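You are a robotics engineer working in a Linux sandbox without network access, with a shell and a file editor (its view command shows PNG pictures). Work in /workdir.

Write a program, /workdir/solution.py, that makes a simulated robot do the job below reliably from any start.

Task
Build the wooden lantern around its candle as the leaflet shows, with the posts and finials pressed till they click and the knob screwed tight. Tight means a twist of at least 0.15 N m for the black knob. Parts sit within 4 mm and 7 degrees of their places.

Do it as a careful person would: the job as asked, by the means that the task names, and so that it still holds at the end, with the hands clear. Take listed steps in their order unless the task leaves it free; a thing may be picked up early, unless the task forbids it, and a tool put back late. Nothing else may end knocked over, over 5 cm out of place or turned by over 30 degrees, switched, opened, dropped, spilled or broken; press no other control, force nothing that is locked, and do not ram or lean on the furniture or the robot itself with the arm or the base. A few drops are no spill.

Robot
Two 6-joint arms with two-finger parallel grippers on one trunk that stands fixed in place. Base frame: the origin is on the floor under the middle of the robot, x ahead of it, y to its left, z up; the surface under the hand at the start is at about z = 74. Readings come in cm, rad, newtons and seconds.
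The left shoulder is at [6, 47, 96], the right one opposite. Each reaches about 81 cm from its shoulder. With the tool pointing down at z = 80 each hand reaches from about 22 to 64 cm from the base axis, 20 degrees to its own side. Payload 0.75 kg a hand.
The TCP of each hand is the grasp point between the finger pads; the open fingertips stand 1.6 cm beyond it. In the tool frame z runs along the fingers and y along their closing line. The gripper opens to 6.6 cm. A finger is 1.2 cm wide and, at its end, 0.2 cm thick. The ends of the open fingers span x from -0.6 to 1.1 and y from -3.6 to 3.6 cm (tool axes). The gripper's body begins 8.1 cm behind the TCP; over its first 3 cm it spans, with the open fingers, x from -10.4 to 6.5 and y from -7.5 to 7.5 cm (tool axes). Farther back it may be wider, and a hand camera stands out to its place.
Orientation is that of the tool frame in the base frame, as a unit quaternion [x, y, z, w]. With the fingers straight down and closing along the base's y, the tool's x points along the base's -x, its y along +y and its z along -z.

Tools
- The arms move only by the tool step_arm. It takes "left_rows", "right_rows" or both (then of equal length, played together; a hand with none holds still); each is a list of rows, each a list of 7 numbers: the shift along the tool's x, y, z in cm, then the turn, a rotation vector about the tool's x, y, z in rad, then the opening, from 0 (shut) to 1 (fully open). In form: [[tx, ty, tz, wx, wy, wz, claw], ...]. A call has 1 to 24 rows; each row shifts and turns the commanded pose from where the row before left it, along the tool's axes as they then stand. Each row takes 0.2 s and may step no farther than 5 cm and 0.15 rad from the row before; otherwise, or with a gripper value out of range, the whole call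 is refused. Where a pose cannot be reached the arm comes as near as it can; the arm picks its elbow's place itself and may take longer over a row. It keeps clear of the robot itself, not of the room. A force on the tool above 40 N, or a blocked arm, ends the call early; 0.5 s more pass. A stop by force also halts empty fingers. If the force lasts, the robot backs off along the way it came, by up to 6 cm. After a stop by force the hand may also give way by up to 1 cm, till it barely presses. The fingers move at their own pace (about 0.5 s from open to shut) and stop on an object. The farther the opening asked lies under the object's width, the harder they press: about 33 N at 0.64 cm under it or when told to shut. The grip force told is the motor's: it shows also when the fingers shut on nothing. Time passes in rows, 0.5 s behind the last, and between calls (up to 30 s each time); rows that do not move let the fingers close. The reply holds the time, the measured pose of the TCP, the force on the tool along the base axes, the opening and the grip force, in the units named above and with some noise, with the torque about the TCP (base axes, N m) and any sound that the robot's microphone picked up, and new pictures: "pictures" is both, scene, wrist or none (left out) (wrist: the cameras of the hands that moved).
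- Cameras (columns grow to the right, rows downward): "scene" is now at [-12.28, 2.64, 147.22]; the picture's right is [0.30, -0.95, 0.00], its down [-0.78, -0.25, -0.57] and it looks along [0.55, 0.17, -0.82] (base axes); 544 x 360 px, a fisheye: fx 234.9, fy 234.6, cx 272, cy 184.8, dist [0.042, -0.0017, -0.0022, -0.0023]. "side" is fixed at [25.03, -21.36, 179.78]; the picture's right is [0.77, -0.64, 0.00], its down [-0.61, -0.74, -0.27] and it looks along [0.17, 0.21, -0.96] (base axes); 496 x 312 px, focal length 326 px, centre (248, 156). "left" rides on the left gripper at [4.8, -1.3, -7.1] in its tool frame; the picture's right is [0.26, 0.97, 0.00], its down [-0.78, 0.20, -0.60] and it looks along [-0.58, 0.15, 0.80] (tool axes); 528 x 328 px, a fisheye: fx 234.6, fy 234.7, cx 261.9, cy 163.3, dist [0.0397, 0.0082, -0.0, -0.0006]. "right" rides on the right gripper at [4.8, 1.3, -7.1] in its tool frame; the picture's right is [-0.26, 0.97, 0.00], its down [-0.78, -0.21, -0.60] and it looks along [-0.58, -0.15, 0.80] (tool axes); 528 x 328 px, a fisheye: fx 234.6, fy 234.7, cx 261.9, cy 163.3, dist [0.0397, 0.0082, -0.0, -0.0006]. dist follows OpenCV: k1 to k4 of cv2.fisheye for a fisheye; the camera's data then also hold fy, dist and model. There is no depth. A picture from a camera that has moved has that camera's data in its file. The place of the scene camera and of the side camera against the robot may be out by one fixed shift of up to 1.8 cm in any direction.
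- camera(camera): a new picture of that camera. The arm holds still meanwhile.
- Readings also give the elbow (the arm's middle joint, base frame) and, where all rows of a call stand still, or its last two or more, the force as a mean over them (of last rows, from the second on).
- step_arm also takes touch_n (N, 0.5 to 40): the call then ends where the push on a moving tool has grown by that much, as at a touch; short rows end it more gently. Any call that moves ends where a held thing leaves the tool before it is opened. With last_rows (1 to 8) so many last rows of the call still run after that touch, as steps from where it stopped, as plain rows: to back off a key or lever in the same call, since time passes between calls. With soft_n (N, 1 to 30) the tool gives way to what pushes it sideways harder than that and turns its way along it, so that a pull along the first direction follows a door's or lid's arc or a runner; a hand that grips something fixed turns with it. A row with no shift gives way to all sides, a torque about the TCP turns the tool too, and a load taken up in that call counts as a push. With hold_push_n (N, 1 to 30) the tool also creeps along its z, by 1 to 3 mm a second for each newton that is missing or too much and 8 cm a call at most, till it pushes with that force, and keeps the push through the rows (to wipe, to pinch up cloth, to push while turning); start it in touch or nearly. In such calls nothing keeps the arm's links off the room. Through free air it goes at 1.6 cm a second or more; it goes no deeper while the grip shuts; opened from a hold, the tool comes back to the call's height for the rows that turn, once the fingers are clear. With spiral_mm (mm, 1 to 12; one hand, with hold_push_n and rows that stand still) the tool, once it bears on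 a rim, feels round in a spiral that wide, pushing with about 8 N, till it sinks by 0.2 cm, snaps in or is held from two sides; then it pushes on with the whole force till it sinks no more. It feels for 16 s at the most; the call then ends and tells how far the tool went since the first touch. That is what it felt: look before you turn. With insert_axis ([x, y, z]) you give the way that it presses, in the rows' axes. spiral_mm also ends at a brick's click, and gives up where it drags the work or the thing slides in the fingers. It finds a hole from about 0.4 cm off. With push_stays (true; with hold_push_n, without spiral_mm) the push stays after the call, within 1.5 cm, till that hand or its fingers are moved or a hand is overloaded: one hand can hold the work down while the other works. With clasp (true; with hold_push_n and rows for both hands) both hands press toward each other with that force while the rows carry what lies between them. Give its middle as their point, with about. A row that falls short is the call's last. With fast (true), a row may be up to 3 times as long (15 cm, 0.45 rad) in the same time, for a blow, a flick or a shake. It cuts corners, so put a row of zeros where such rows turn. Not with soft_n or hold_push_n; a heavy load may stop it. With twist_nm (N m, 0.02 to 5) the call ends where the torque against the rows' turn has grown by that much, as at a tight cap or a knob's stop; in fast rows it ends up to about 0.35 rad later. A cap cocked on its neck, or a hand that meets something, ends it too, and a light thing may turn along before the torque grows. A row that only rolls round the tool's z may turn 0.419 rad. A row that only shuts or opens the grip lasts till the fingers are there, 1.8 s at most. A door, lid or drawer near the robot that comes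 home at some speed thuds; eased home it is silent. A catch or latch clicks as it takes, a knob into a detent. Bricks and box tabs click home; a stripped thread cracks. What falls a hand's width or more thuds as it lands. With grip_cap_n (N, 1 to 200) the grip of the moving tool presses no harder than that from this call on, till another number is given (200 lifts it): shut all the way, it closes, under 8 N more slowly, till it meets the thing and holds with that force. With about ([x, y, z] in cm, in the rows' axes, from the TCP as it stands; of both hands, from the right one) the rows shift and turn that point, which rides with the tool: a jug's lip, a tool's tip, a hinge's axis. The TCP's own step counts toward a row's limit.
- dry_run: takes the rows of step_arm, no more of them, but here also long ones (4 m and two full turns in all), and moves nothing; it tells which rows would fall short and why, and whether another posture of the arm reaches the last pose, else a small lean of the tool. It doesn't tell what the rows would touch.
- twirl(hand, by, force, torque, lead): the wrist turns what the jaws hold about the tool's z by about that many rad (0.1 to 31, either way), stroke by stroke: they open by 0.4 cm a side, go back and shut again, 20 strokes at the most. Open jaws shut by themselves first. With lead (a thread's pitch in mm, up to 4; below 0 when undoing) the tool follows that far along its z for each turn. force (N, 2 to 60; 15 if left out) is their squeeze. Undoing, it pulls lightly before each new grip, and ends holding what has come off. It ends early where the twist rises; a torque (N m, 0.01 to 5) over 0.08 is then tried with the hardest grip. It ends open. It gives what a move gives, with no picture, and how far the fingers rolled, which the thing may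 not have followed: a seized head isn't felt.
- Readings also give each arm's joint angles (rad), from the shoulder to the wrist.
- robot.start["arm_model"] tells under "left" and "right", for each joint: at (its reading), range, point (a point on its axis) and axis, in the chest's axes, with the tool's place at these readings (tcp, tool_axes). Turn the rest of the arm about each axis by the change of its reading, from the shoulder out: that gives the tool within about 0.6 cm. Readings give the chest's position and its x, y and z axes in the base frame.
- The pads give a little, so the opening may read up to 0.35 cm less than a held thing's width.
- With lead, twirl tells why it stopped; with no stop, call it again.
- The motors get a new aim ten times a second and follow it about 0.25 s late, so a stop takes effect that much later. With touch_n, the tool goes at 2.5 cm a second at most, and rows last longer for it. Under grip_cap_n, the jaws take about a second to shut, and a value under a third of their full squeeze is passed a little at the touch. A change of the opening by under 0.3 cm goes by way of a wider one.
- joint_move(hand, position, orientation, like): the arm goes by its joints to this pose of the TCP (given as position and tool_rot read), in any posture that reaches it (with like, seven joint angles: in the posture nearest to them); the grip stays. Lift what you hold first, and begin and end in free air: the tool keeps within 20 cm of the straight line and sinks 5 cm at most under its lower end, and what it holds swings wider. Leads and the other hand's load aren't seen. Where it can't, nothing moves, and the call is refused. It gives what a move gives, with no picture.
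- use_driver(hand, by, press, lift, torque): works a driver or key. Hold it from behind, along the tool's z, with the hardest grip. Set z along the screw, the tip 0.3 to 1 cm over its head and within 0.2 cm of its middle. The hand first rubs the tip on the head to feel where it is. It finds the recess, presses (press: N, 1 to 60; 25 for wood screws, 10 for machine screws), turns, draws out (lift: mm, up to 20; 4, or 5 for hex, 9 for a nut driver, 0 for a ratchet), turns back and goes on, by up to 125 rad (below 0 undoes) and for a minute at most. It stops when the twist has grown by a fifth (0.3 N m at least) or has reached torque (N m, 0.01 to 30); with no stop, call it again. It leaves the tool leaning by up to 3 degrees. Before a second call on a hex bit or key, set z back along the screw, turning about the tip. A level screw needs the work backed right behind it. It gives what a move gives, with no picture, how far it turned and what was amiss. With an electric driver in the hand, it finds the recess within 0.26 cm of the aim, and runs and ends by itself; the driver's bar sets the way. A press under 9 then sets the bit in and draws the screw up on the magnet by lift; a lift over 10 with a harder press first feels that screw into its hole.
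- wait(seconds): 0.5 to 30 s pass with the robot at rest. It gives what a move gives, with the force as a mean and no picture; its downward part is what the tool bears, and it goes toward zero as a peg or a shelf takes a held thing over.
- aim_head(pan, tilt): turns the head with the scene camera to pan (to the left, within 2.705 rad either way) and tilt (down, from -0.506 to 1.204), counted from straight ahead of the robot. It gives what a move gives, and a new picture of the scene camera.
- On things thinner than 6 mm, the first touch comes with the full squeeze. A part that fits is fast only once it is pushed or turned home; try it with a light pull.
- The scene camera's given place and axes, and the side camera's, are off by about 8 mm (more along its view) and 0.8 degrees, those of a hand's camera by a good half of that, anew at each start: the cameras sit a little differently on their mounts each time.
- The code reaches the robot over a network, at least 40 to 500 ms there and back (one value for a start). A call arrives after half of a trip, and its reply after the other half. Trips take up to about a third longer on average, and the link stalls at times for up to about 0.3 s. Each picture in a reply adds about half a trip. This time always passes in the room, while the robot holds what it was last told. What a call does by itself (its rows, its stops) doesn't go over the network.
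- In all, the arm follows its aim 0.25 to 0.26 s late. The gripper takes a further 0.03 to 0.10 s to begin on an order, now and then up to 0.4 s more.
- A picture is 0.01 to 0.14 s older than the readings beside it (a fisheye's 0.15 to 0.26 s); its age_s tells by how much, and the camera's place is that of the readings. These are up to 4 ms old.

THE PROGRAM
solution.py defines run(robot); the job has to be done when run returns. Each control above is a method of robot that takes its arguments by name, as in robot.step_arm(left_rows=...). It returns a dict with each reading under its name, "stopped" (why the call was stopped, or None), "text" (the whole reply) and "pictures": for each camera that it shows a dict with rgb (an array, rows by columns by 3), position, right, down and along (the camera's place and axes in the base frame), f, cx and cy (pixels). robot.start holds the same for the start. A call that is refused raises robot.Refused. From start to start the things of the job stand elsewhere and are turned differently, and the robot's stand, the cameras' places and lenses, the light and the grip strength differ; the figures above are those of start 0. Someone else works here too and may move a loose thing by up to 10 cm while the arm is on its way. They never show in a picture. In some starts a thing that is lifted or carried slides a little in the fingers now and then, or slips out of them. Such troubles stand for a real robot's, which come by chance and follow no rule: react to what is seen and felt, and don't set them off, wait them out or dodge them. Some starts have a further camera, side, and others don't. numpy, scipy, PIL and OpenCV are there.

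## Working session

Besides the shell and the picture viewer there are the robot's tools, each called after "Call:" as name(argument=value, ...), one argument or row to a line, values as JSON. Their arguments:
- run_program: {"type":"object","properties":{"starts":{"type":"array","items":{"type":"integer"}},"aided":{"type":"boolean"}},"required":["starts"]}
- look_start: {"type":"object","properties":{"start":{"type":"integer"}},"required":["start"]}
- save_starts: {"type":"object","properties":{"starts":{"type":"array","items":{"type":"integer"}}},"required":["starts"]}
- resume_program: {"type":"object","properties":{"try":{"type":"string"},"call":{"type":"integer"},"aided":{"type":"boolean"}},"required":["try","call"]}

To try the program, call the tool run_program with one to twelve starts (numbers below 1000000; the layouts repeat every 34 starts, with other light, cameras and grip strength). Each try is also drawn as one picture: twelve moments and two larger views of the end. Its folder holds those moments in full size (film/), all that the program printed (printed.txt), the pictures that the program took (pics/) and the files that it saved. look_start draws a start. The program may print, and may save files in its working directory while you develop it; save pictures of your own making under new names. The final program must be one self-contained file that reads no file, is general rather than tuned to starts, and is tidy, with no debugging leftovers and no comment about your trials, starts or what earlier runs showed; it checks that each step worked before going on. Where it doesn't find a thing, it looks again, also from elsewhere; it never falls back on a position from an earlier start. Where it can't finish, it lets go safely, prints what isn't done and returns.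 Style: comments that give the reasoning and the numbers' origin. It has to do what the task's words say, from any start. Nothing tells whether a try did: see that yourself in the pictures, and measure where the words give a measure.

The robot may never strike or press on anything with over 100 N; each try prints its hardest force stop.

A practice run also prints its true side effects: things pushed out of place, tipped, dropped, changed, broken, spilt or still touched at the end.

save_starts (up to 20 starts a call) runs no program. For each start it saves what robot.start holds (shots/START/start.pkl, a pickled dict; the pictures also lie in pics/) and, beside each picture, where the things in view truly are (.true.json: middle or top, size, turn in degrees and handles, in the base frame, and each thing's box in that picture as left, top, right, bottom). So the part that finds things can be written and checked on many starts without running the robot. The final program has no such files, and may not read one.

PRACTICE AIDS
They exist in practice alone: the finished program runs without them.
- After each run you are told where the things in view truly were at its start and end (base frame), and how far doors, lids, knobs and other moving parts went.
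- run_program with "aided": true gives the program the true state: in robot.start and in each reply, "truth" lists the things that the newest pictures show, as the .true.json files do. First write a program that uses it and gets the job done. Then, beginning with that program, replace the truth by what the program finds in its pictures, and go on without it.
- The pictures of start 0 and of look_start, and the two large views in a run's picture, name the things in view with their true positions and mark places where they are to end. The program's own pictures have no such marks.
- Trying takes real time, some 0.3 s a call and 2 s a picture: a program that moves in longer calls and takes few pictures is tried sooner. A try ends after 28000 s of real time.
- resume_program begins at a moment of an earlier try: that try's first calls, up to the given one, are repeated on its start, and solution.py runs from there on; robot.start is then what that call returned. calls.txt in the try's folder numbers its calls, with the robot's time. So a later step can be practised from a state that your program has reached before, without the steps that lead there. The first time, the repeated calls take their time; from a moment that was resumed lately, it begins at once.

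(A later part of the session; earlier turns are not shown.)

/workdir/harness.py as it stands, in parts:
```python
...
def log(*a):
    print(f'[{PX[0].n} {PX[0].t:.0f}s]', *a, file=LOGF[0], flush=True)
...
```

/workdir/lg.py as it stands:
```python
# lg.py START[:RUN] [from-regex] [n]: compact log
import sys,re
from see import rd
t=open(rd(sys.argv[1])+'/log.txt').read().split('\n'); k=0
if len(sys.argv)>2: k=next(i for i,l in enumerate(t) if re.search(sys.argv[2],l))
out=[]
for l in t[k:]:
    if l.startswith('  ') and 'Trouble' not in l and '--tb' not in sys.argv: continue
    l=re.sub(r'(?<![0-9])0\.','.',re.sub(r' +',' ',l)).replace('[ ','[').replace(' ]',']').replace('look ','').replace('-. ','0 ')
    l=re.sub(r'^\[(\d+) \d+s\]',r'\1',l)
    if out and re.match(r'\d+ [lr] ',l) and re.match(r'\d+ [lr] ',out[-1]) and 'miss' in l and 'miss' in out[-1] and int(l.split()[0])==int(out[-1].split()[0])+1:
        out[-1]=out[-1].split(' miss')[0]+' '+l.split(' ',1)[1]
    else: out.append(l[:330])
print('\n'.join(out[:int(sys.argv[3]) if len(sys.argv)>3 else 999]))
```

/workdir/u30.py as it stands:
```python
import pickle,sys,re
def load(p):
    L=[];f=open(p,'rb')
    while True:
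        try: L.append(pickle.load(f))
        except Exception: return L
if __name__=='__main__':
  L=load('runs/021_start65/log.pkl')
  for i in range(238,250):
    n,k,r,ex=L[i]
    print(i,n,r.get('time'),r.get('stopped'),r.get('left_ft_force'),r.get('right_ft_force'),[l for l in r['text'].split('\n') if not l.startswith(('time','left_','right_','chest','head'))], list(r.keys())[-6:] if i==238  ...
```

```bash
cd /workdir; cat src/c_vision.py
```

```text
# ---------------------------------------------------------------- pictures

class Picture:
    """One picture with its lens, its pose T, and how much each pixel has of each of the kit's colours."""

    def __init__(self, data, camera):
        self.camera, self.T, self.q = camera, camera.pose(), camera.parent and camera.parent.q
        self.focus = np.array([data['f'], data.get('fy', data['f'])])
        self.centre = np.array([data['cx'], data['cy']]) - 0.5   # counted from the first pixel's middle
        self.fisheye = np.array(data['dist']) if data.get('model') == 'fisheye' else None
        rgb = cv2.GaussianBlur(data['rgb'].astype(np.float32), (0, 0), 0.6)
        rows, columns = rgb.shape[:2]
        self.inside = np.zeros((rows, columns), np.uint8)
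        cv2.circle(self.inside, (columns // 2, rows // 2), round(1.19 * data['f']), 1, -1)   # the lens's circle
        self.inside[:3] = self.inside[-3:] = self.inside[:, :3] = self.inside[:, -3:] = 0
        self.free = self.inside.copy()
        # Colour steps count half as much again as brightness steps: shadows make none.
        tones = cv2.transform(rgb, np.array([[1 / 3, 1 / 3, 1 / 3], [1.5, -1.5, 0], [0, 1.5, -1.5]]))
        self.tones = (tones * 64).astype(np.int16)   # whole numbers save memory
        self.paint = self._colours(cv2.GaussianBlur(rgb, (0, 0), 0.5))

    def _colours(self, rgb):
        """Colours are judged against the grey table, which takes out exposure and colour cast."""
        grid = np.mgrid[34:76:1.5, -60:60:1.5, TABLE:TABLE + 1].reshape(3, -1).T
        spots = self.pixels(grid)
        seen = self.sample(rgb, spots)[self.has(self.inside, spots)] + 1
        seen = seen[seen[:, 1] > 85]
        if self.camera.greys:
            known = np.median(np.diff(np.log(self.camera.greys)), 0)
            grey = seen[(abs(np.diff(np.log(seen)) - known) < [0.04, 0.06]).all(1)]
        else:   # trays, wood and floor are all more yellow than the table
            yellow = np.log(seen[:, 1] / seen[:, 2])
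            grey = seen[abs(yellow - np.quantile(yellow, 0.2)) < 0.04]
        if len(grey) > 60 or not self.camera.greys:
            self.camera.greys.append(np.median(grey, 0))
        # The cast belongs to the camera, the brightness also to the view.
        greys = np.array(self.camera.greys)
        table = np.median(greys / greys[:, 1:2], 0) * np.sqrt(greys[-1, 1] * np.median(greys[:, 1]))
        level = np.log((rgb + 12) / (table + 12).astype(np.float32))
        red, yellow, light = level[..., 0] - level[..., 1], level[..., 1] - level[..., 2], level[..., 1]
        paint = [None] * 6
        paint[GREEN] = ramp(-red, 0.025, 0.06) * ramp(yellow, 0.03, 0.09)
        paint[BROWN] = ramp(red, 0.07, 0.14)
        paint[CREAM] = ramp(yellow, 0.04, 0.13) * ramp(red, -0.045, -0.015) * ramp(-red, -0.2, -0.12) * ramp(light, -0.7, -0.4)
        plain = ramp(-yellow, -0.1, -0.04) * ramp(-red, -0.1, -0.05)
        paint[GREY] = plain * ramp(light, -1.1, -0.7)
        paint[WHITE] = plain * np.clip(ramp(light, 0.02, 0.2) + ramp(-yellow, 0.02, 0.08), 0, 1) * ramp(light, -0.2, 0)
        paint[BLACK] = ramp(-light, 0.55, 0.95) * ramp(-red, -0.2, -0.1)
        return [(layer * 255).astype(np.uint8) for layer in paint]

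    def pixels(self, points):
        seen = (points - self.T[:3, 3]) @ self.T[:3, :3]
        if self.fisheye is None:
            scale = 1 / np.maximum(seen[..., 2], 1e-3)
        else:
            aside = np.hypot(seen[..., 0], seen[..., 1]) + 1e-9
            angle = np.minimum(np.arctan2(aside, seen[..., 2]), 1.6)
            k, square = self.fisheye, angle * angle
            scale = angle * (1 + square * (k[0] + square * (k[1] + square * (k[2] + square * k[3])))) / aside
        return self.centre + self.focus * seen[..., :2] * scale[..., None]

    @staticmethod
    def sample(image, spots):
        flat = spots.reshape(-1, 2).astype(np.float32)
        padded = np.concatenate([flat, np.zeros((-len(flat) % 256, 2), np.float32)]).reshape(-1, 256, 2)
        values = cv2.remap(image, padded, None, cv2.INTER_LINEAR, borderMode=cv2.BORDER_REPLICATE)
        return values.reshape(-1, *image.shape[2:])[:len(flat)].reshape(*spots.shape[:-1], *image.shape[2:])

    @staticmethod
    def has(mask, spots):
        index = np.clip(spots + 0.5, 0, [mask.shape[1] - 1, mask.shape[0] - 1]).astype(int)
        return mask[index[..., 1], index[..., 0]] > 0

    def blot(self, mask, corners, border=0):
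        """Clears from the mask what the convex body with these corners covers."""
        corners = np.asarray(corners)
        share = np.linspace(0, 1, 6)[:, None, None, None]   # a fisheye bends the edges
        spots = self.pixels((corners * share + corners[:, None] * (1 - share)).reshape(-1, 3))
        hull = cv2.convexHull(np.clip(spots, -2000, 2000).round().astype(np.int32))
        cv2.fillConvexPoly(mask, hull, 0)
        if border:
            cv2.polylines(mask, [hull], True, 0, 2 * border)


class Sight:
    """The edges of one thing in one picture: where they should be, and where they are found."""

    def __init__(self, picture, thing, T, others):
        self.picture, self.thing = picture, thing
        eye = picture.T[:3, 3]
        own_eye = carry(inverse(T), eye)
        edges = thing.shape.outline(own_eye)
        points = carry(T, edges[:, :3])
        keep = picture.has(picture.inside if thing.kind == 'fingers' else picture.free, picture.pixels(points))
        keep &= norm(cross(edges[:, 3:6], unit(own_eye - edges[:, :3]))) > 0.15   # not seen end on
        middle = carry(T, thing.shape.middle) - eye
        for shape, place in [(thing.shape, T)] + others if keep.any() else ():
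            way = carry(place, shape.middle) - eye
            span = shape.radius / norm(way) + thing.shape.radius / norm(middle)
            if keep.any() and (span > 0.7 or norm(unit(way) - unit(middle)) < 1.1 * span):
                back = inverse(place)
                keep[keep] = ~shape.hides(carry(back, points[keep]), carry(back, eye))
        self.edges = edges[keep]
        view = own_eye - self.edges[:, :3]
        self.rim = ((view * self.edges[:, 6:9]).sum(1) > 0) != ((view * self.edges[:, 9:12]).sum(1) > 0)
        self.count, self.reach, self.share, self.worth = len(self.edges), None, 0.0, np.zeros(0)

    def project(self, T):
        """Works out each point's pixel, and how that moves across the edge as the thing does."""
        points = carry(T, self.edges[:, :3])
        self.spots = self.picture.pixels(points)
        slope = (self.picture.pixels(points[:, None] + 1e-3 * np.eye(3)) - self.spots[:, None]) / 1e-3
        along = np.einsum('ni,nij->nj', self.edges[:, 3:6] @ T[:3, :3].T, slope)
        out = np.einsum('ni,nij->nj', (self.edges[:, 6:9] + self.edges[:, 9:12]) @ T[:3, :3].T, slope)
        across = unit(along[:, ::-1] * [1, -1])
        self.across = across * np.where((across * out).sum(1) < 0, -1, 1)[:, None]
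        # Points nearer than 4 px to each other read the same pixels and so count for less.
        self.worth = np.minimum(norm(along) * self.edges[:, 13] / 4, 1)
        push = np.einsum('nij,nj->ni', slope, self.across)
        self.lever = np.c_[push, cross(points - carry(T, self.thing.shape.middle), push)]

    def doubt(self, covariance):
        """How far, in pixels, the edges may lie from where they are expected."""
        return 2.5 * np.sqrt(np.quantile(((self.lever @ covariance) * self.lever).sum(1), 0.8))

    def search(self, reach):
        """Looks across each edge for the sharpest step that has the thing's colour on its inner side."""
        self.reach = reach
        stride = max(0.5, reach / 16)
        steps = np.arange(-round(reach / stride) - 5, round(reach / stride) + 6) * stride
        line = self.spots[:, None] + steps[:, None] * self.across[:, None]
        aside = 1.3 * self.across[:, None, ::-1] * [1, -1]
        tones = self.picture.sample(self.picture.tones, np.array([line - aside, line, line + aside])).mean(0) / 64
        sharp = norm(tones[:, 3:] - tones[:, :-3]) / np.sqrt(tones[:, 3:, 0] + tones[:, :-3, 0] + 16)
        paint = np.zeros(line.shape[:2])
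        for colour in np.unique(self.edges[:, 12]):
            rows = self.edges[:, 12] == colour
            paint[rows] = self.picture.sample(self.picture.paint[int(colour)], line[rows]) / 255
        inner, outer = np.maximum(paint[:, :-9], paint[:, 2:-7]), paint[:, 9:]
        before, middle, after = sharp[:, 2:-4], sharp[:, 3:-3], sharp[:, 4:-2]
        where = (steps[:-9] + steps[9:]) / 2
        contrast = np.maximum(inner - outer, 0)
        if reach > 9:   # from afar only the border of the colour can be told from other edges
            fits = contrast * self.rim[:, None]
        else:
            fits = np.where(self.rim[:, None], (inner + contrast) / 2, np.maximum(inner, outer) / 2)
        peak = (middle >= before) & (middle > after) & (middle > 0.3) & (fits > 0.12)
        score = peak * np.sqrt(middle) * fits * np.exp(-0.5 * (where / (0.6 * reach)) ** 2)
        best = np.arange(self.count), score.argmax(1)
        bend = np.minimum(before[best] - 2 * middle[best] + after[best], -1e-6)
        offset = where[best[1]] + stride * np.clip((before[best] - after[best]) / bend / 2, -1, 1)
        self.found = self.spots + offset[:, None] * self.across
        self.hit = score[best] > 0
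        if self.thing.kind != 'fingers':
            self.hit &= self.picture.has(self.picture.free, self.found)

    def evidence(self):
        """The normal equations for the step of the thing against the camera."""
        miss = ((self.found - self.spots) * self.across).sum(1)
        self.share = (self.worth * self.hit * (abs(miss) < 1.1)).sum() / self.worth.sum()
        noise = max(0.5, self.reach / 5)
        weight = self.worth * self.hit / (1 + (miss / (2 * noise)) ** 2) ** 2 / noise ** 2
        # Blur and glare swell or shrink an outline by about 0.3 px; a seventh unknown takes that up.
        lever = np.c_[self.lever, self.rim]
        H, g = lever.T @ (lever * weight[:, None]), lever.T @ (weight * miss)
        swell = H[:6, 6] / (H[6, 6] + 1 / 0.3 ** 2)
        H, g = H[:6, :6] - np.outer(swell, H[6, :6]), g[:6] - swell * g[6]
        # However many points agree, no picture fixes a thing better than to a third of a pixel.
        distance = norm(self.thing.middle() - self.picture.T[:3, 3])
        limit = max(0.015, 0.6 * noise * distance / self.picture.focus[0])
        damping = np.eye(6) + H * np.repeat([limit, limit / self.thing.shape.radius], 3) ** 2
        return np.linalg.solve(damping, H), np.linalg.solve(damping, g)


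def agreement(sights):
    """The share of all the edges sought that were found in their places."""
    return sum(s.share * s.worth.sum() for s in sights) / (sum(s.worth.sum() for s in sights) + 1e-9)


# ---------------------------------------------------------------- the estimate of where everything is

class Frame:
    """A pose under a parent frame, with six unknowns in the estimate that nudge it."""

    def __init__(self, world, T, doubt, parent=None):
        self.world, self.unknowns = world, world.allot(6)
        self.put(T, doubt, parent)

    def put(self, T, doubt, parent=None):
        self.nominal, self.parent = T, parent
        self.world.forget(self.unknowns, doubt)

    def loosen(self, doubt, about=None):
        """Adds doubt; that of the turn may be about another point of the parent frame."""
        lever = np.eye(6)
        if about is not None:
            lever[:3, 3:] = skew(about - self.local()[:3, 3])
        self.world.P[self.unknowns, self.unknowns] += lever @ np.diag(np.square(doubt)) @ lever.T

    def local(self):
        return nudged(self.nominal, self.world.x[self.unknowns])

    def pose(self):
        return self.local() if self.parent is None else self.parent.pose() @ self.local()

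    def lever(self, point):
        """How the unknowns shift and turn a point that rides on this frame."""
        if self.parent is None:
            lever, axes = np.zeros((6, len(self.world.x))), np.eye(3)
        else:
            lever, axes = self.parent.lever(point), self.parent.pose()[:3, :3]
        lever[:3, self.unknowns] = np.hstack([axes, skew(self.pose()[:3, 3] - point) @ axes])
        lever[3:, self.unknowns] = np.hstack([np.zeros((3, 3)), axes])
        return lever

    def under(self, frame):
        return self.parent is not None and (self.parent is frame or self.parent.under(frame))


class Camera(Frame):
    def __init__(self, world, T, doubt, parent=None):
        super().__init__(world, T, doubt, parent)
        self.greys = []   # the table's colour in each of its pictures


class Thing(Frame):
    def __init__(self, world, kind, T, doubt, parent=None):
        super().__init__(world, T, doubt, parent)
        self.kind, self.shape = kind, SHAPES.get(kind)

    def middle(self):
        return carry(self.pose(), self.shape.middle)


class Wrist:
    """Where a hand truly is, given its motors' readings q.

    The task says that a hand lies some millimetres and up to 6 degrees off its readings. That is
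    modelled as a zero error of each joint, a sag of the three loaded joints, a shift and tip of
    the arm's foot, and a small remainder that wanders as the arm moves.
    """
    DOUBT = np.array([0.02, 0.012, 0.012, 0.04, 0.04, 0.04] + [0.012] * 3 + [0.5, 0.5, 0.7, 0.005, 0.005])
    WANDER = np.array([0.07] * 3 + [0.0025] * 3)
    parent = None

    def __init__(self, world, side, q):
        self.world, self.side, self.q = world, side, q
        self.errors, self.rest = world.allot(14), world.allot(6)
        world.forget(self.errors, self.DOUBT)
        world.forget(self.rest, self.WANDER)
        self.known = None, None

    def read(self, q):
        moved = step_to(linkage(self.side, q)[0], linkage(self.side, self.q)[0])
        kept = 0.9 * np.exp(-norm(moved[:3]) / 15 - norm(moved[3:]))
        self.q = q
        x, P = self.world.x, self.world.P
        x[self.rest] *= kept
        P[self.rest] *= kept
        P[:, self.rest] *= kept
        P[self.rest, self.rest] += (1 - kept ** 2) * np.diag(self.WANDER ** 2)

    def _model(self, q):
        errors = self.world.x[self.errors]
        load = np.diag(loads(self.side, q))[:, [1, 2, 4]]
        T, points, axes = linkage(self.side, q + errors[:6] + load @ errors[6:9])
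        foot = pose(SHOULDER[self.side] + errors[9:12], turn([*errors[12:], 0])) @ pose(-SHOULDER[self.side])
        return nudged(foot @ T, self.world.x[self.rest]), points, axes, load

    def _now(self):
        key = self.q.tobytes() + self.world.x[self.errors.start:self.rest.stop].tobytes()
        if key != self.known[0]:
            self.known = key, self._model(self.q)
        return self.known[1]

    def pose(self, q=None):
        return (self._now() if q is None else self._model(q))[0]

    def lever(self, point):
        T, points, axes, load = self._now()
        joints = np.vstack([cross(axes, point - points).T, axes.T])

        def rigid(origin):
            return np.block([[np.eye(3), skew(origin - point)], [np.zeros((3, 3)), np.eye(3)]])

        lever = np.zeros((6, len(self.world.x)))
        lever[:, self.errors] = np.hstack([joints, joints @ load, rigid(SHOULDER[self.side])[:, :5]])
        lever[:, self.rest] = rigid(T[:3, 3])
        return lever

    def under(self, frame):
        return False


class World:
    """A Kalman filter over the errors of arms and cameras and the poses of all things."""
    # The farthest, in pixels, that a thing's edges are sought: large plain things can be followed
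    # from far off, small ones would be mistaken for their neighbours.
    REACH = {'tray': 48, 'base': 40, 'fingers': 40, 'roof': 12, 'post': 7, 'panel': 7, 'rack': 7, 'sticks': 7}

    def __init__(self):
        self.x, self.P, self.things = np.zeros(0), np.zeros((0, 0)), []

    def allot(self, count):
        self.x, self.P = np.pad(self.x, (0, count)), np.pad(self.P, (0, count))
        return slice(len(self.x) - count, len(self.x))

    def forget(self, unknowns, doubt):
        self.x[unknowns] = self.P[unknowns] = self.P[:, unknowns] = 0
        self.P[unknowns, unknowns] = np.diag(np.square(doubt))

    def add(self, kind, T, doubt, parent=None):
        self.things.append(Thing(self, kind, T, doubt, parent))
        return self.things[-1]

    def of(self, *kinds):
        return [thing for thing in self.things if thing.kind in kinds]

    def sight(self, picture, thing):
        others = [(other.shape, other.pose()) for other in self.things if other is not thing]
        return Sight(picture, thing, thing.pose(), [] if thing.kind == 'fingers' else others)

    def study(self, picture, things, tries=2):
        """Improves the estimate from one picture; returns each thing's Sight.

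        A fit that finds few edges may have caught the wrong ones. It is then repeated with more
        doubt about the camera's pose, and from other likely turns of it; the best fit counts.
        """
        start, P, camera = self.x.copy(), self.P, picture.camera
        slack = camera.parent.rest if camera.parent else camera.unknowns
        wider = P.copy()
        wider[slack, slack] += np.diag((4 * Wrist.WANDER) ** 2)
        lever = camera.lever(picture.T[:3, 3])[3:]
        kicks = 1.3 * np.linalg.solve(np.linalg.cholesky(lever @ wider @ lever.T), lever @ wider)
        fits = []
        for k, kick in enumerate([0, 0, *kicks, *-kicks][:tries]):
            self.x, self.P = start + kick, wider if k else P
            fitted, sights = self._fit(picture, things, start)
            fits.append((agreement(sights.values()) - 0.08 * (k > 0), -k, self.x, fitted, sights))
            if fits[-1][0] > 0.68:
                break
        share, _, x, fitted, sights = max(fits)
        self.x, self.P = (start, P) if tries > 2 and share < 0.35 else (x, fitted)
        picture.T = camera.pose()
        return sights

    def anchor(self, picture, things):
        """Fits the pose of a hand's earlier picture to what has been learnt since. That teaches nothing else."""
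        wrist = picture.camera.parent
        kept = self.x, self.P, wrist.q
        self.x, self.P, wrist.q = self.x.copy(), np.zeros_like(self.P), picture.q
        self.forget(wrist.rest, 2 * Wrist.WANDER)
        self.study(picture, things)
        self.x, self.P, wrist.q = kept

    def trace(self, picture, thing, slips):
        """Follows a thing that may have slipped by a mix of three steps; returns the best fit's share and unknowns."""
        start, P = self.x, self.P
        family = [other for other in self.things if other is thing or other.under(thing)]
        self.P = np.zeros_like(P)
        self.P[thing.unknowns, thing.unknowns] = 0.3 * slips.T @ slips + np.diag(spread(0.02, 0.02, 0.003, 0.003) ** 2)
        fits = []
        for mix in sorted(itertools.product((0, -1, 1), repeat=3), key=norm):
            self.x = start.copy()
            self.x[thing.unknowns] += mix @ slips
            sights = self._fit(picture, family, self.x.copy())[1]
            fits.append((agreement(sights.values()) - 0.02 * norm(mix), self.x[thing.unknowns].tolist()))
            if fits[-1][0] > 0.75:
                break
        self.x, self.P = start, P
        return max(fits)

    def _fit(self, picture, things, start):
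        """Fits the things' edges, from far to near."""
        camera, P = picture.camera, self.P
        picture.T = camera.pose()
        placed = {thing: (thing.shape, thing.pose()) for thing in self.things}
        sights, doubted = {}, set()
        for attempt in range(8):
            used, wide = [], False
            for thing in things:
                old = sights.get(thing)
                if old is None or (old.reach or 99) > 6:   # what is hidden changes with larger steps
                    others = [entry for other, entry in placed.items() if thing.kind != 'fingers' and other is not thing]
                    sights[thing] = Sight(picture, thing, thing.pose(), others)
                sight = sights[thing]
                if sight.count < 6 or thing in doubted:
                    sight.reach = 2.5
                    continue
                sight.project(thing.pose())
                lever = thing.lever(thing.middle()) - camera.lever(thing.middle())
                reach, limit = sight.doubt(lever @ P @ lever.T), self.REACH.get(thing.kind, 12)
                if reach > 1.5 * limit and attempt < 3:
                    wide = True
                    continue
                last = old.reach if old is not None and old.reach else None
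                sight.search(float(np.clip(reach, 2.5, limit) if last is None else max(2.5, np.clip(reach, last / 2.2, last / 1.4))))
                wide |= sight.reach > 2.5
                used.append((sight, lever))
            if not used:
                continue
            levers = np.vstack([lever for _, lever in used])
            spread_out = levers @ self.P
            for _ in range(3):
                H, g = zip(*(sight.evidence() for sight, _ in used))
                H = block_diag(*H)
                gain = np.linalg.solve((np.eye(len(H)) + H @ spread_out @ levers.T).T, spread_out).T
                self.x = start + gain @ (np.concatenate(g) + H @ levers @ (self.x - start))
                picture.T = camera.pose()
                for sight, _ in used:
                    sight.project(sight.thing.pose())
            P = self.P - gain @ H @ spread_out
            placed = {thing: (thing.shape, thing.pose()) for thing in self.things}
            # A thing whose edges are mostly missing is not where it was thought; it must not pull at the rest.
            missing = {sight.thing for sight, _ in used if sight.reach <= 2.5 and sight.share < 0.3}
            doubted |= missing
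            if not wide and not missing:
                break
        if not used:
            self.x, P = start, self.P
        return (P + P.T) / 2, sights
```

```bash
cd /workdir; python see.py 52 289 301 304 312 313 360 --sc=1.3 --cols=3; python - <<'E'
from u30 import load
L=load('/workdir/runs/021_start52/log.pkl')
for i in (0,289,301,302,303,304,312,321,360,369,372,374):
    r=L[i][2]
    print(i,[(t) for t in r.get('truth',[]) if 'bead' in str(t.get('name'))])
E
```

```text
0 [{'name': 'white bead', 'centre': [34.8, 21.0, 75.4], 'size': [2.5, 2.3, 1.8], 'yaw': 93.0, 'tilt': 0, 'foot_top_z': [74.5, 76.3]}]
289 [{'name': 'white bead', 'centre': [34.8, 21.0, 75.4], 'size': [2.5, 2.3, 1.8], 'yaw': 93.0, 'tilt': 0, 'foot_top_z': [74.5, 76.3]}]
301 [{'name': 'white bead', 'centre': [34.8, 21.0, 75.4], 'size': [2.5, 2.3, 1.8], 'yaw': 93.0, 'tilt': 0, 'foot_top_z': [74.5, 76.3]}]
302 [{'name': 'white bead', 'centre': [34.8, 21.0, 75.5], 'size': [2.5, 2.3, 1.8], 'yaw': 100.0, 'tilt': 5, 'foot_top_z': [74.5, 76.6]}]
303 [{'name': 'white bead', 'centre': [34.8, 20.9, 78.0], 'size': [2.5, 2.3, 1.8], 'yaw': 100.0, 'tilt': 5, 'foot_top_z': [77.0, 79.1]}]
304 [{'name': 'white bead', 'centre': [34.8, 20.9, 78.0], 'size': [2.5, 2.3, 1.8], 'yaw': 100.0, 'tilt': 5, 'foot_top_z': [77.0, 79.1]}]
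312 [{'name': 'white bead', 'centre': [37.6, 1.1, 83.0], 'size': [2.5, 2.3, 1.8], 'yaw': -65.0, 'tilt': 8, 'foot_top_z': [81.9, 84.1]}]
321 [{'name': 'white bead', 'centre': [37.5, 1.2, 82.8], 'size': [2.5, 2.3, 1.8], 'yaw': -65.0, 'tilt': 7, 'foot_top_z': [81.7, 83.8]}]
360 [{'name': 'white bead', 'centre': [37.3, 1.0, 82.7], 'size': [2.5, 2.3, 1.8], 'yaw': -60.0, 'tilt': 4, 'foot_top_z': [81.7, 83.7]}]
369 [{'name': 'white bead', 'centre': [36.6, 0.2, 80.0], 'size': [2.5, 2.3, 1.8], 'yaw': -58.0, 'tilt': 4, 'foot_top_z': [79.0, 81.0]}]
372 [{'name': 'white bead', 'centre': [36.8, 0.2, 80.0], 'size': [2.5, 2.3, 1.8], 'yaw': -59.0, 'tilt': 0, 'foot_top_z': [79.1, 80.9]}]
374 [{'name': 'white bead', 'centre': [36.8, 0.2, 80.0], 'size': [2.5, 2.3, 1.8], 'yaw': -59.0, 'tilt': 0, 'foot_top_z': [79.1, 80.9]}]
```

View /workdir/v/a.png

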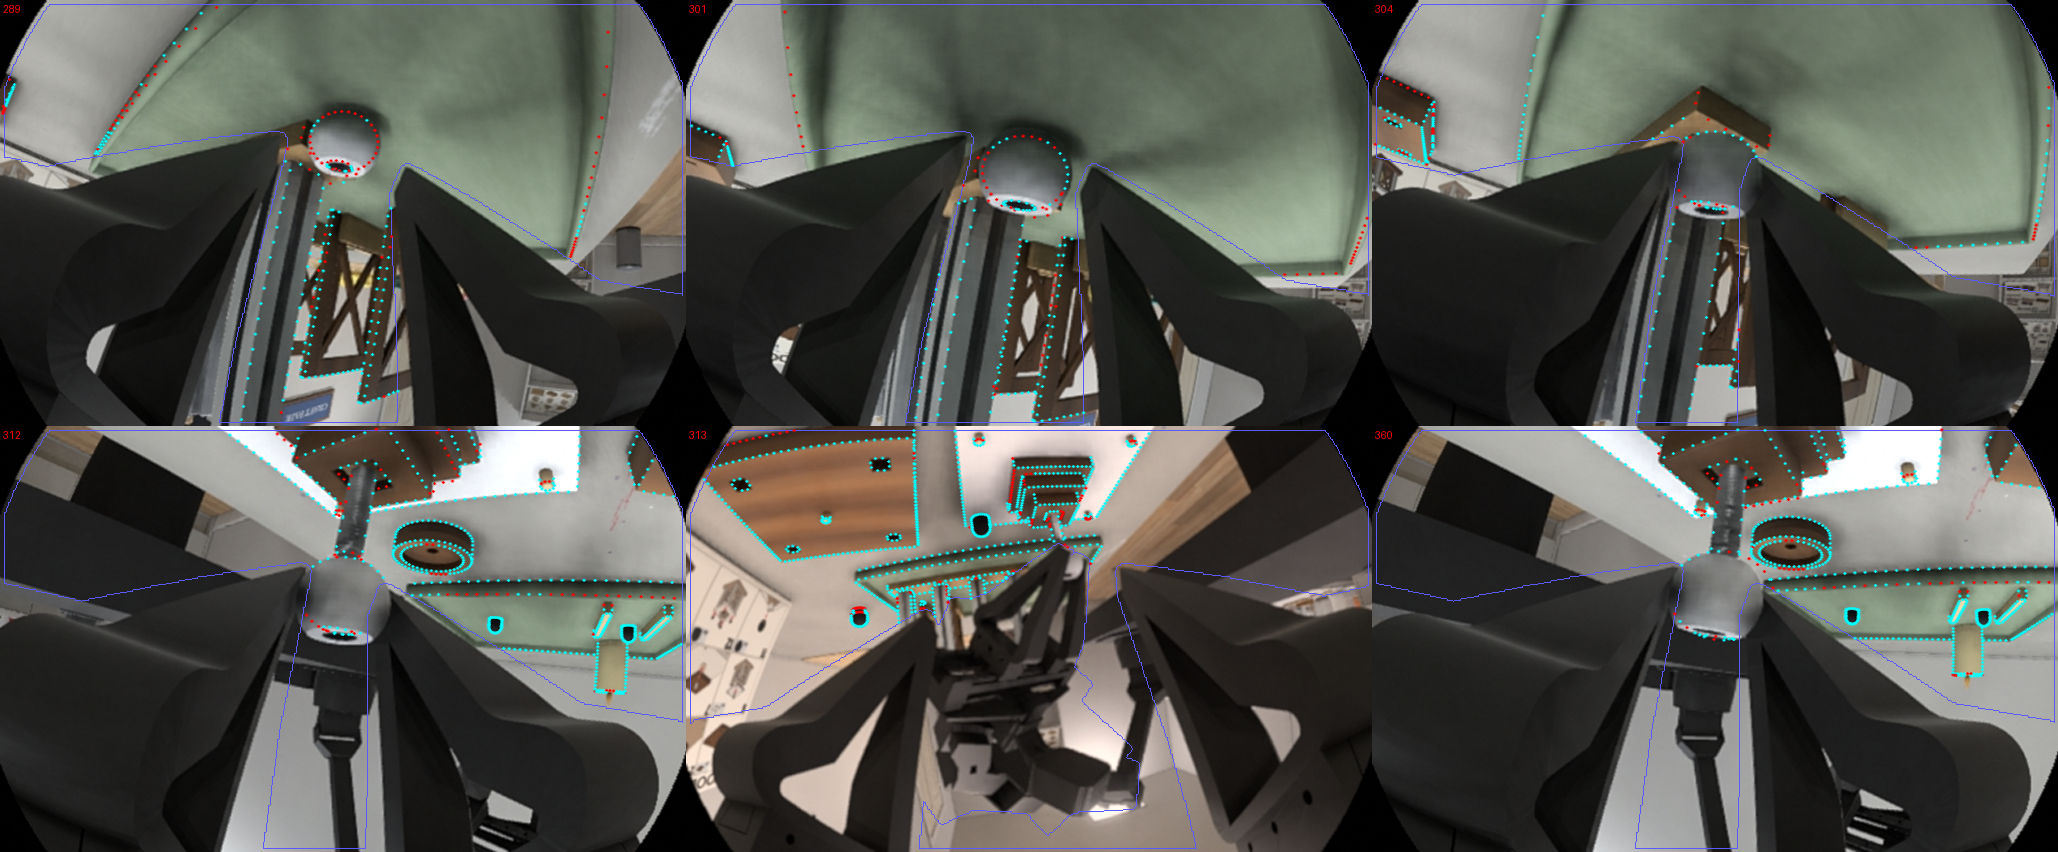

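```bash
cd /workdir; python lg.py 67 "^\[2[2-9][0-9].*=== " 200 | cut -c1-170 | grep -v "hover\|^[0-9]* [lr] .* miss" | head -70
```

```text
221 ===== bead cpu 63 min 12
221 plan bead left cost 5.1 tilt -.5 open 3.7 lean .00 [41.76 18.02 74.51] -> [31. 7.8 74.] q [.93 1.18 .29 1.46 .67] [.97 1.12 .27 1.49 .64]
223 l .86 bead .98/31 off [.03 .16 -10.84]
226 l .81 bead .64/45 off [.03 .17 -2.12]
228 l .76 bead .56/45 off [.03 .04 .13]
230 l .78 bead .78/45 off [.09 .04 -.13]
232 l .81 bead .82/45 off [-.02 .03 -.02]
233 shut 2.35
235 l .80 bead .82/34 in 8,-14,-3
239 sink .70 up .43 miss 7,-8,33/-3,-4,0
240 sink .11 up .53 miss 7,-8,33/-3,-4,0
244 l .94 bead .98/45 off [-.21 .18 -3.36]
244 left bead miss 10,-11,1/0,-1,0
244 plan bead right cost .3 tilt .3 open 3.7 lean .00 [31.1 7.69 74.01] -> [36.56 -25.29 79.58] q [.94 1.1 .04 .78 -.2] [.46 1.82 .19 1.06 -2.46]
248 r .75 bead .92/29 off [.09 .21 -11.19]
251 r .69 bead .54/43 off [.09 .08 -2.02]
253 r .63 bead .40/44 off [.07 .06 .06]
254 shut 2.34
256 trace bead .60 53,2,-30,0,103,0
256 r .70 bead .61/33 in 53,-36,84
263 trace bead .66 5,1,-4,0,21,0
265 sink .54 up .38 miss -9,13,272/-3,4,0
266 trace bead .67 39,3,-84,1,53,0
269 trace bead .49 37,0,-27,0,190,0
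271 sink .56 up -.07 miss -34,19,226/1,3,0
272 sink .70 up -.17 miss -32,20,147/0,4,0
273 sink 1.00 up .13 miss -23,30,77/5,-2,0
274 sink .85 up .89 miss -15,30,69/8,-3,0
275 trace bead .57 -31,-1,16,0,0,0
278 trace bead .64 4,0,0,0,129,0
282 trace bead .58 28,0,-38,0,218,0
290 sink .54 up .01 miss 0,1,32/3,7,0
291 sink .50 up .16 miss -5,8,-3/4,6,0
292 trace bead .59 39,0,-48,0,-16,0
297 r .40 bead .45/33 LOW roof .11/72 LOW medi .22/65 LOW smal .14/47 LOW larg .21/37 LOW fini .10/36
298 l .76 bead .35/12 
299 r .60 bead .35/30 
300 l .77 bead .19/12 
300 X step Missing('the bead is not where it was') < step step add transfer put confirm
302 ===== bead cpu 108 min 17
304 r .64 LOW cand .23/20
304 found 1 of 1 [('bea', 30.9, -23.3)]
304 X step Trouble('no hand can bring the bead to its place') < step step add plan
308 ===== knob cpu 116 min 18
308 plan knob left cost 8.9 tilt .5 open 4.3 lean .00 [71.04 35.66 73.99] -> [41.5 -2.69 74.] q [1.06 .92 -.13 .71 .2] [.95 1.13 .47 .8 -1.08]
310 l .91 knob .91/41 off [-.16 .13 -10.99]
313 l .85 knob .85/51 off [.28 .04 -2.23]
315 l .92 knob .92/51 off [.02 .1 .02]
316 shut 2.84
318 l .97 knob .97/33 in -3,-5,-2
321 trace knob .89 54,0,83,-1,-5,1
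324 sink .70 up .19 miss 18,-18,10/-5,-6,0
325 sink .11 up .31 miss 27,-33,11/-9,-7,0
329 l .89 knob .98/49 off [-.75 .1 -4.09]
329 left knob miss 22,-28,0/0,-1,0
329 plan knob right cost 2.5 tilt .1 open 4.3 lean .00 [41.72 -2.97 74.] -> [37.61 -25.78 81.39] q [.93 1.08 -.02 1. -.11] [.26 2.04 -.01 .71 -.18]
333 r .83 knob .95/35 off [.01 .04 -11.16]
336 r .86 knob .98/45 off [.21 .03 -2.17]
338 r .93 knob .96/46 off [.07 .06 .05]
339 shut 2.79
341 r .89 knob .84/25 in 3,-3,-1
351 sink .55 up .26 miss 13,-6,80/1,-4,0
354 ! twirl ['fingers rolled: 6.301', 'strokes: 4']
359 trace base .90 -25,-41,0,0,0,-3
359 r .54 knob .90/40 LOW roof .21/97 LOW fini .00/21
360 l .83 knob .99/27 
360 left knob miss 4,-6,71/1,0,0
363 r .50 knob .98/43 LOW roof .13/66 LOW larg .25/52 LOW fini .00/25
364 ! twirl ['fingers rolled: 5.986', 'strokes: 4']
369 r .81 knob .95/40 LOW fini .00/20
```

```bash
cd /workdir; python - <<'E'
from u30 import load
L=load('/workdir/runs/021_start67/log.pkl')
for i,(n,k,r,ex) in enumerate(L):
    if n=='twirl' or i in(351,353,359,363,369):
        print(i,n,k if n=='twirl' else '',r.get('time'),r.get('stopped'),r.get('right_position'),r.get('right_torque'),r.get('right_finger_gap'),[l for l in r['text'].split('\n') if not l.startswith(('time','left','right','chest','head'))])
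        print('    ',[(t['name'],t['centre'],t['yaw'],t['tilt']) for t in r.get('truth',[]) if any(w in t['name'] for w in('knob','roof','bead'))])
E
python lg.py 67 "^\[36[3-9]" 40 | cut -c1-170; grep -i -A12 "start 67" runs/021_start67/printed.txt | head; ls runs/021_start67
```

```text
351 step_arm  681.2 None [37.97, -25.36, 84.1] [-0.13, 0.22, -0.02] 2.78 []
     [('roof plate', [38.0, -25.8, 78.4], 93.0, 0), ('large roof block', [38.0, -25.8, 76.6], 2.0, 0), ('medium roof block', [38.0, -25.8, 77.8], 92.0, 0), ('small roof block', [38.0, -25.8, 79.0], 179.0, 0), ('white bead', [32.0, -24.1, 76.9], 154.0, 180)]
353 camera  None None None None None ['taken']
     [('roof plate', [38.0, -25.8, 78.4], 93.0, 0), ('large roof block', [38.0, -25.8, 76.6], 2.0, 0), ('medium roof block', [38.0, -25.8, 77.8], 92.0, 0), ('small roof block', [38.0, -25.8, 79.0], 179.0, 0), ('white bead', [32.0, -24.1, 76.9], 154.0, 180)]
354 twirl {'hand': 'right', 'by': 6.3, 'torque': 0.22, 'lead': 1.5} 718.1 None [37.81, -25.62, 83.48] [0.06, -0.07, -0.06] 6.53 ['fingers rolled: 6.301', 'strokes: 4']
     [('roof plate', [38.0, -26.1, 78.4], 14.0, 0), ('large roof block', [38.0, -26.1, 76.6], -77.0, 0), ('medium roof block', [38.0, -26.1, 77.8], 14.0, 0), ('small roof block', [37.9, -26.1, 79.0], 103.0, 0), ('white bead', [38.7, -19.9, 76.9], 74.0, 180)]
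359 camera  None None None None None ['taken']
     [('roof plate', [38.0, -26.1, 78.4], 14.0, 0), ('large roof block', [38.0, -26.1, 76.6], -77.0, 0), ('medium roof block', [38.0, -26.1, 77.8], 14.0, 0), ('small roof block', [37.9, -26.1, 79.0], 103.0, 0), ('white bead', [38.7, -19.9, 76.9], 74.0, 180)]
363 camera  None None None None None ['taken']
     [('roof plate', [38.0, -26.1, 78.4], 14.0, 0), ('large roof block', [38.0, -26.1, 76.6], -77.0, 0), ('medium roof block', [38.0, -26.1, 77.8], 14.0, 0), ('small roof block', [37.9, -26.1, 79.0], 103.0, 0), ('white bead', [38.7, -19.9, 76.9], 74.0, 180)]
364 twirl {'hand': 'right', 'by': 12.6, 'torque': 0.22, 'lead': 1.5} 801.5 None [38.89, -26.31, 84.47] [-0.03, -0.07, 0.04] 6.61 ['fingers rolled: 5.986', 'strokes: 4']
     [('roof plate', [38.4, -26.3, 78.4], 14.0, 0), ('large roof block', [38.3, -26.3, 76.6], -77.0, 0), ('medium roof block', [38.4, -26.3, 77.8], 14.0, 0), ('small roof block', [38.4, -26.3, 79.0], 103.0, 0), ('white bead', [39.1, -20.0, 76.9], 74.0, 180)]
369 camera  None None None None None ['taken']
     [('roof plate', [38.4, -26.3, 78.4], 14.0, 0), ('large roof block', [38.3, -26.3, 76.6], -77.0, 0), ('medium roof block', [38.4, -26.3, 77.8], 14.0, 0), ('small roof block', [38.4, -26.3, 79.0], 103.0, 0), ('white bead', [39.1, -20.0, 76.9], 74.0, 180)]
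378 twirl {'hand': 'right', 'by': 20, 'torque': 0.22, 'lead': 1.5} 877.1 None [37.72, -26.0, 83.43] [0.08, -0.04, -0.03] 6.46 ['fingers rolled: 14.137', 'strokes: 6']
     [('roof plate', [37.4, -26.1, 78.4], -139.0, 0), ('large roof block', [37.4, -26.2, 76.6], 130.0, 0), ('medium roof block', [37.5, -26.1, 77.8], -139.0, 0), ('small roof block', [37.5, -26.2, 79.0], -49.0, 0), ('white bead', [39.5, -31.9, 76.9], -80.0, 180)]
363 r .50 knob .98/43 LOW roof .13/66 LOW larg .25/52 LOW fini .00/25
364 ! twirl ['fingers rolled: 5.986', 'strokes: 4']
369 r .81 knob .95/40 LOW fini .00/20
370 l .91 knob .93/27 
370 left knob miss -3,-1,57/0,-3,0
373 r .74 knob .95/43 LOW fini .00/24
375 r .76 knob .95/43 LOW fini .00/24
377 r .76 knob .98/44 LOW fini .00/24
378 ! twirl ['fingers rolled: 14.137', 'strokes: 6']
383 r .28 knob .09/40 LOW roof .12/99 LOW medi .16/63 LOW smal .19/41 LOW larg .06/52 LOW bead .15/15
384 l .73 knob .91/22 LOW roof .21/56
384 left knob miss -2,-3,5/1,-1,0
384 ===== finial cpu 141 min 24
384 plan finial right cost 1.3 tilt .4 open 3.1 lean .00 [62.84 -19.2 73.97] -> [44.51 -30.64 76.05] q [.98 1.04 .01 .69 -.05] [.67 1.58 .27 1.15 -2.44]
389 r .89 fini 1.00/20 off [-.02 .04 -10.91]
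392 trace base .77 3,60,0,0,-1,14
392 r .78 fini .96/33 off [-.1 .08 -2.29]
394 r .81 fini .86/39 off [.08 .02 .02]
395 shut 1.69
397 r .74 fini 1.00/17 in 1,-3,3
400 trace base .86 -20,-60,0,0,1,-24
400 r .56 fini 1.00/15 l .49 fini 1.00/4 miss 3,7,206/-7,-11,0 in -1,-7,9 LOW roof .18/84 LOW fini .00/25 LOW knob .04/31
402 hover 0 miss -4,-12,100/-2,-1,0 aim -1,0
403 r .57 fini 1.00/15 l .50 fini 1.00/4 miss -1,-16,97/-3,-4,0 in 1,-8,12 LOW roof .18/84 LOW fini .00/25 LOW knob .07/30
405 hover 1 miss -1,-4,83/-1,-1,0 aim 0,0
406 r .55 fini 1.00/15 l .48 fini 1.00/4 miss 0,-6,83/0,-1,0 in 2,-8,12 LOW roof .20/81 LOW smal .24/50 LOW fini .00/25 LOW knob .09/30
408 sink .55 up -.12 miss -16,3,24/-1,5,0
409 sink .56 up -.00 miss -16,2,-20/-1,5,0
410 r .56 fini 1.00/7 l .49 fini .00/0 miss -10,2,-23/-2,6,0 in 2,-8,12 LOW roof .20/74 LOW smal .18/50 LOW fini .00/25 LOW knob .14/30
412 press 8 z 77.42 gap 1.65
413 press 14 z 77.37 gap 1.65
414 press 20 z 77.35 gap 1.65
415 ! step_arm ['stops so far: 1, the hardest at 40 N', 'stopped in row 4 (right hand): the force on the tool passed its limit at 40 N (the readings are from after the st
415 X step Trouble('the right arm was stopped: stopped in row 4 (right hand): the force on the tool passed its limit at 40 N (the readings are from after the stop); the c
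416 ! step_arm ['stops so far: 1, the hardest at 40 N']
417 r .53 fini .89/16 miss -14,-50,282/-9,-8,0 in 1,-8,18 LOW roof .10/115 LOW smal .15/18 LOW knob .12/16
418 ! joint_move ['stops so far: 1, the hardest at 40 N']
419 ! step_arm ['stops so far: 1, the hardest at 40 N']
420 ! step_arm ['stops so far: 1, the hardest at 40 N']
421 trace base .83 71,29,0,-1,0,58
calls.txt
cp0.pkl
cp102.pkl
cp146.pkl
cp189.pkl
cp221.pkl
cp302.pkl
cp308.pkl
cp384.pkl
cp429.pkl
cp473.pkl
cp507.pkl
cp519.pkl
cp54.pkl
cp551.pkl
dots.pkl
film
film.png
log.pkl
log.txt
pics
printed.txt
solution.py
```

```bash
cd /workdir; python - <<'E'
from u30 import load
L=load('/workdir/runs/021_start67/log.pkl')
print(L[364][2]['text']); print([k for k in L[364][2] if not k.startswith(('left','right'))])
print([l for l in L[378][2]['text'].split('\n') if not l.startswith(('left_','right_'))])
E
tail -12 runs/021_start67/printed.txt | cut -c1-400; grep -n "twirl" -B1 -A1 runs/021_start67/calls.txt
```

```text
time: 801.5
left_position: [23.0, -13.15, 93.83]
left_tool_rot: [0.231, 0.854, -0.113, 0.452]
left_ft_force: [0.8, 0.5, 0.1]
left_mean force: [-0.03, 0.08, -0.14]
left_torque: [-0.02, 0.01, 0.0]
left_finger_gap: 6.57
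left_finger_force: 0.1
left_joint angles: [1.52, 0.702, 0.0, 1.206, -1.059, 0.929, 1.536]
left_elbow: [7.46, 23.04, 115.09]
right_position: [38.89, -26.31, 84.47]
right_tool_rot: [0.215, 0.975, 0.044, 0.035]
right_ft_force: [2.6, 1.9, -0.7]
right_mean force: [3.27, 2.43, 0.34]
right_torque: [-0.03, -0.07, 0.04]
right_finger_gap: 6.61
right_finger_force: 0.1
right_joint angles: [0.553, 0.264, 0.0, 2.0, 0.023, 0.77, 0.972]
right_elbow: [17.47, -39.76, 123.31]
chest position: [0.01, 0.01, 96.01]
chest axes: [[1.0, 0.0, 0.0], [0.0, 1.0, 0.0], [0.0, 0.0, 1.0]]
head pan, tilt: [-0.002, 0.902]
fingers rolled: 5.986
strokes: 4
['stopped', 'text', 'time', 'chest position', 'chest axes', 'head pan, tilt', 'fingers rolled', 'strokes', 'truth', 'pictures']
['time: 877.1', 'chest position: [0.01, 0.01, 96.01]', 'chest axes: [[1.0, 0.0, 0.0], [0.0, 1.0, 0.0], [0.0, 0.0, 1.0]]', 'head pan, tilt: [-0.002, 0.902]', 'fingers rolled: 14.137', 'strokes: 6']
Trouble: the bead is not where it was
Trouble: no hand can bring the bead to its place
Not done: bead, knob, finial, finial, finial
Trouble: the right arm was stopped: stopped in row 4 (right hand): the force on the tool passed its limit at 40 N (the readings are from after the stop); the commanded pose is now the measured one
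Trouble: the finial is not where it was
Not done: finial, finial, finial
Trouble: the finial has not clicked
Trouble: the finial is not where it was
Not done: finial, finial
Trouble: the finial has not clicked
FAILED ['finial'] SystemExit('time')
calls 551 pics 214 cpu 207 left 1 skipped ['bead', 'finial', 'finial']
353-353 682.4 s camera
354:354 718.1 s twirl
355-355 719.4 s step_arm
--
363-363 731.1 s camera
364:364 801.5 s twirl
365-365 802.8 s step_arm
--
377-377 817.1 s camera
378:378 877.1 s twirl
379-379 878.5 s step_arm
```

View /workdir/runs/021_start40/film.png

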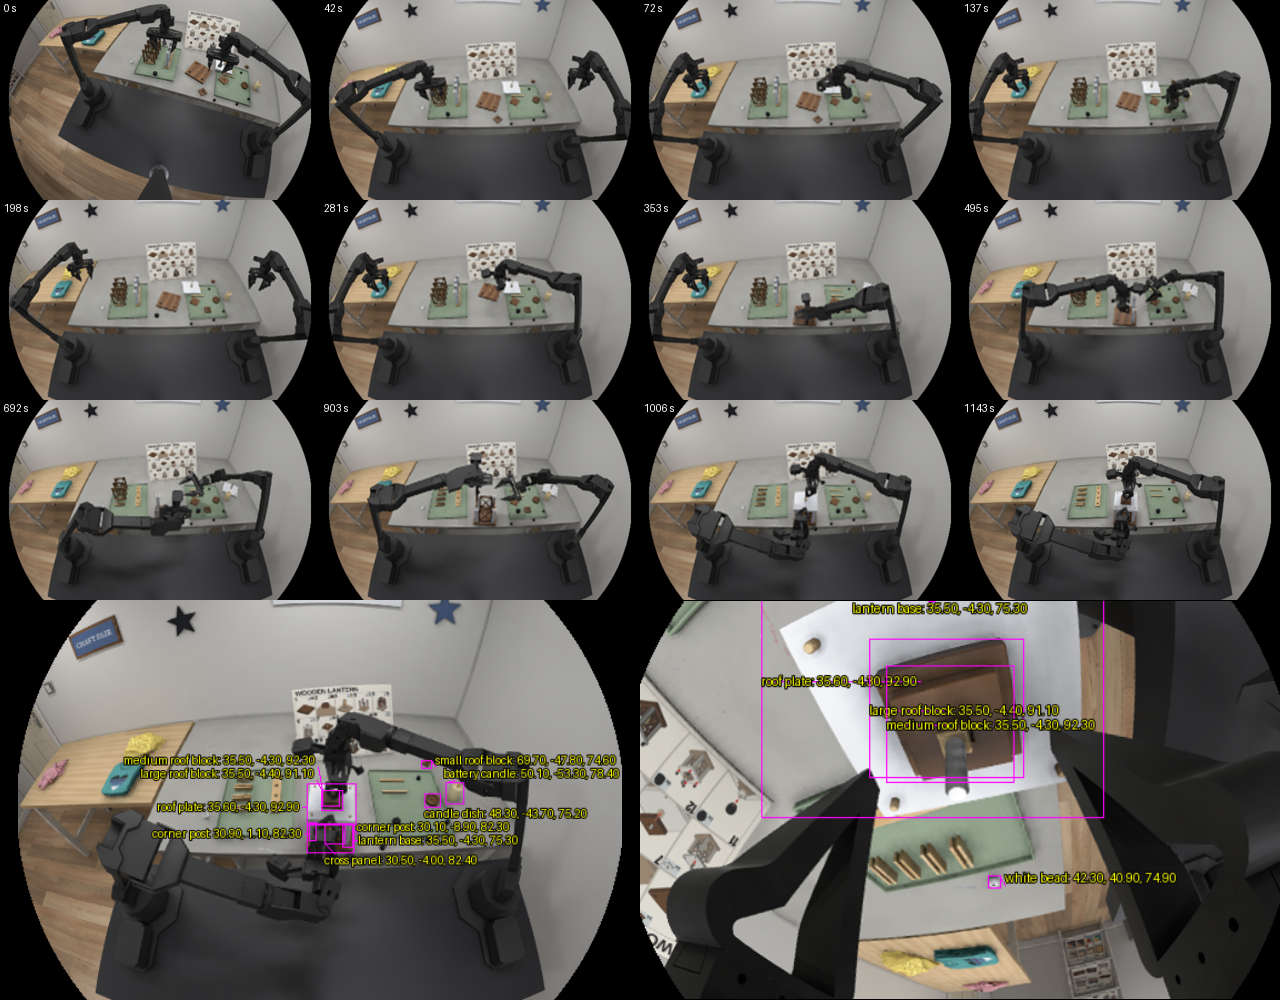

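```bash
cd /workdir; for d in runs/01[4-9]_* runs/02*; do [ -f $d/log.txt ] || continue; n=$(grep -c "shut" $d/log.txt); e=$(awk '/\] plan /{p=$4" "$5; k++} /left the tool|thud/{print "<" k ":" p " " $1 " " (/thud/?"thud":"") (/left the tool/?"left":"") ">"}' $d/log.txt | tr '\n' ' '); echo -n "${d:5} $n $e; "; done; echo
```

```text
014_start36 0 ; 014_start39 3 ; 014_start42 1 ; 015_start36 11 <9:post left [312 thud> <9:post left [313 thud> ; 015_start39 7 ; 015_start42 7 ; 016_start36 1 ; 017_start36 1 ; 018_start36 9 ; 019_start46 0 ; 019_start47 0 ; 019_start48 0 ; 019_start49 0 ; 019_start50 0 ; 019_start51 0 ; 019_start52 0 ; 019_start53 0 ; 019_start54 0 ; 019_start55 0 ; 019_start56 0 ; 019_start57 0 ; 020_start58 0 ; 020_start59 0 ; 020_start60 0 ; 020_start61 0 ; 020_start62 0 ; 020_start63 0 ; 020_start64 0 ; 020_start65 0 ; 020_start66 0 ; 020_start67 0 ; 021_start38 13 <12:roof right [406 thud> <13:large block [501 thud> ; 021_start40 16 ; 021_start43 16 ; 021_start51 9 <1:large block [53 left> <1:large block [53 left> ; 021_start52 12 <2:large block [68 left> <2:large block [68 left> ; 021_start55 10 ; 021_start60 17 ; 021_start63 19 ; 021_start64 12 ; 021_start65 15 ; 021_start66 12 ; 021_start67 13 ; 
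```

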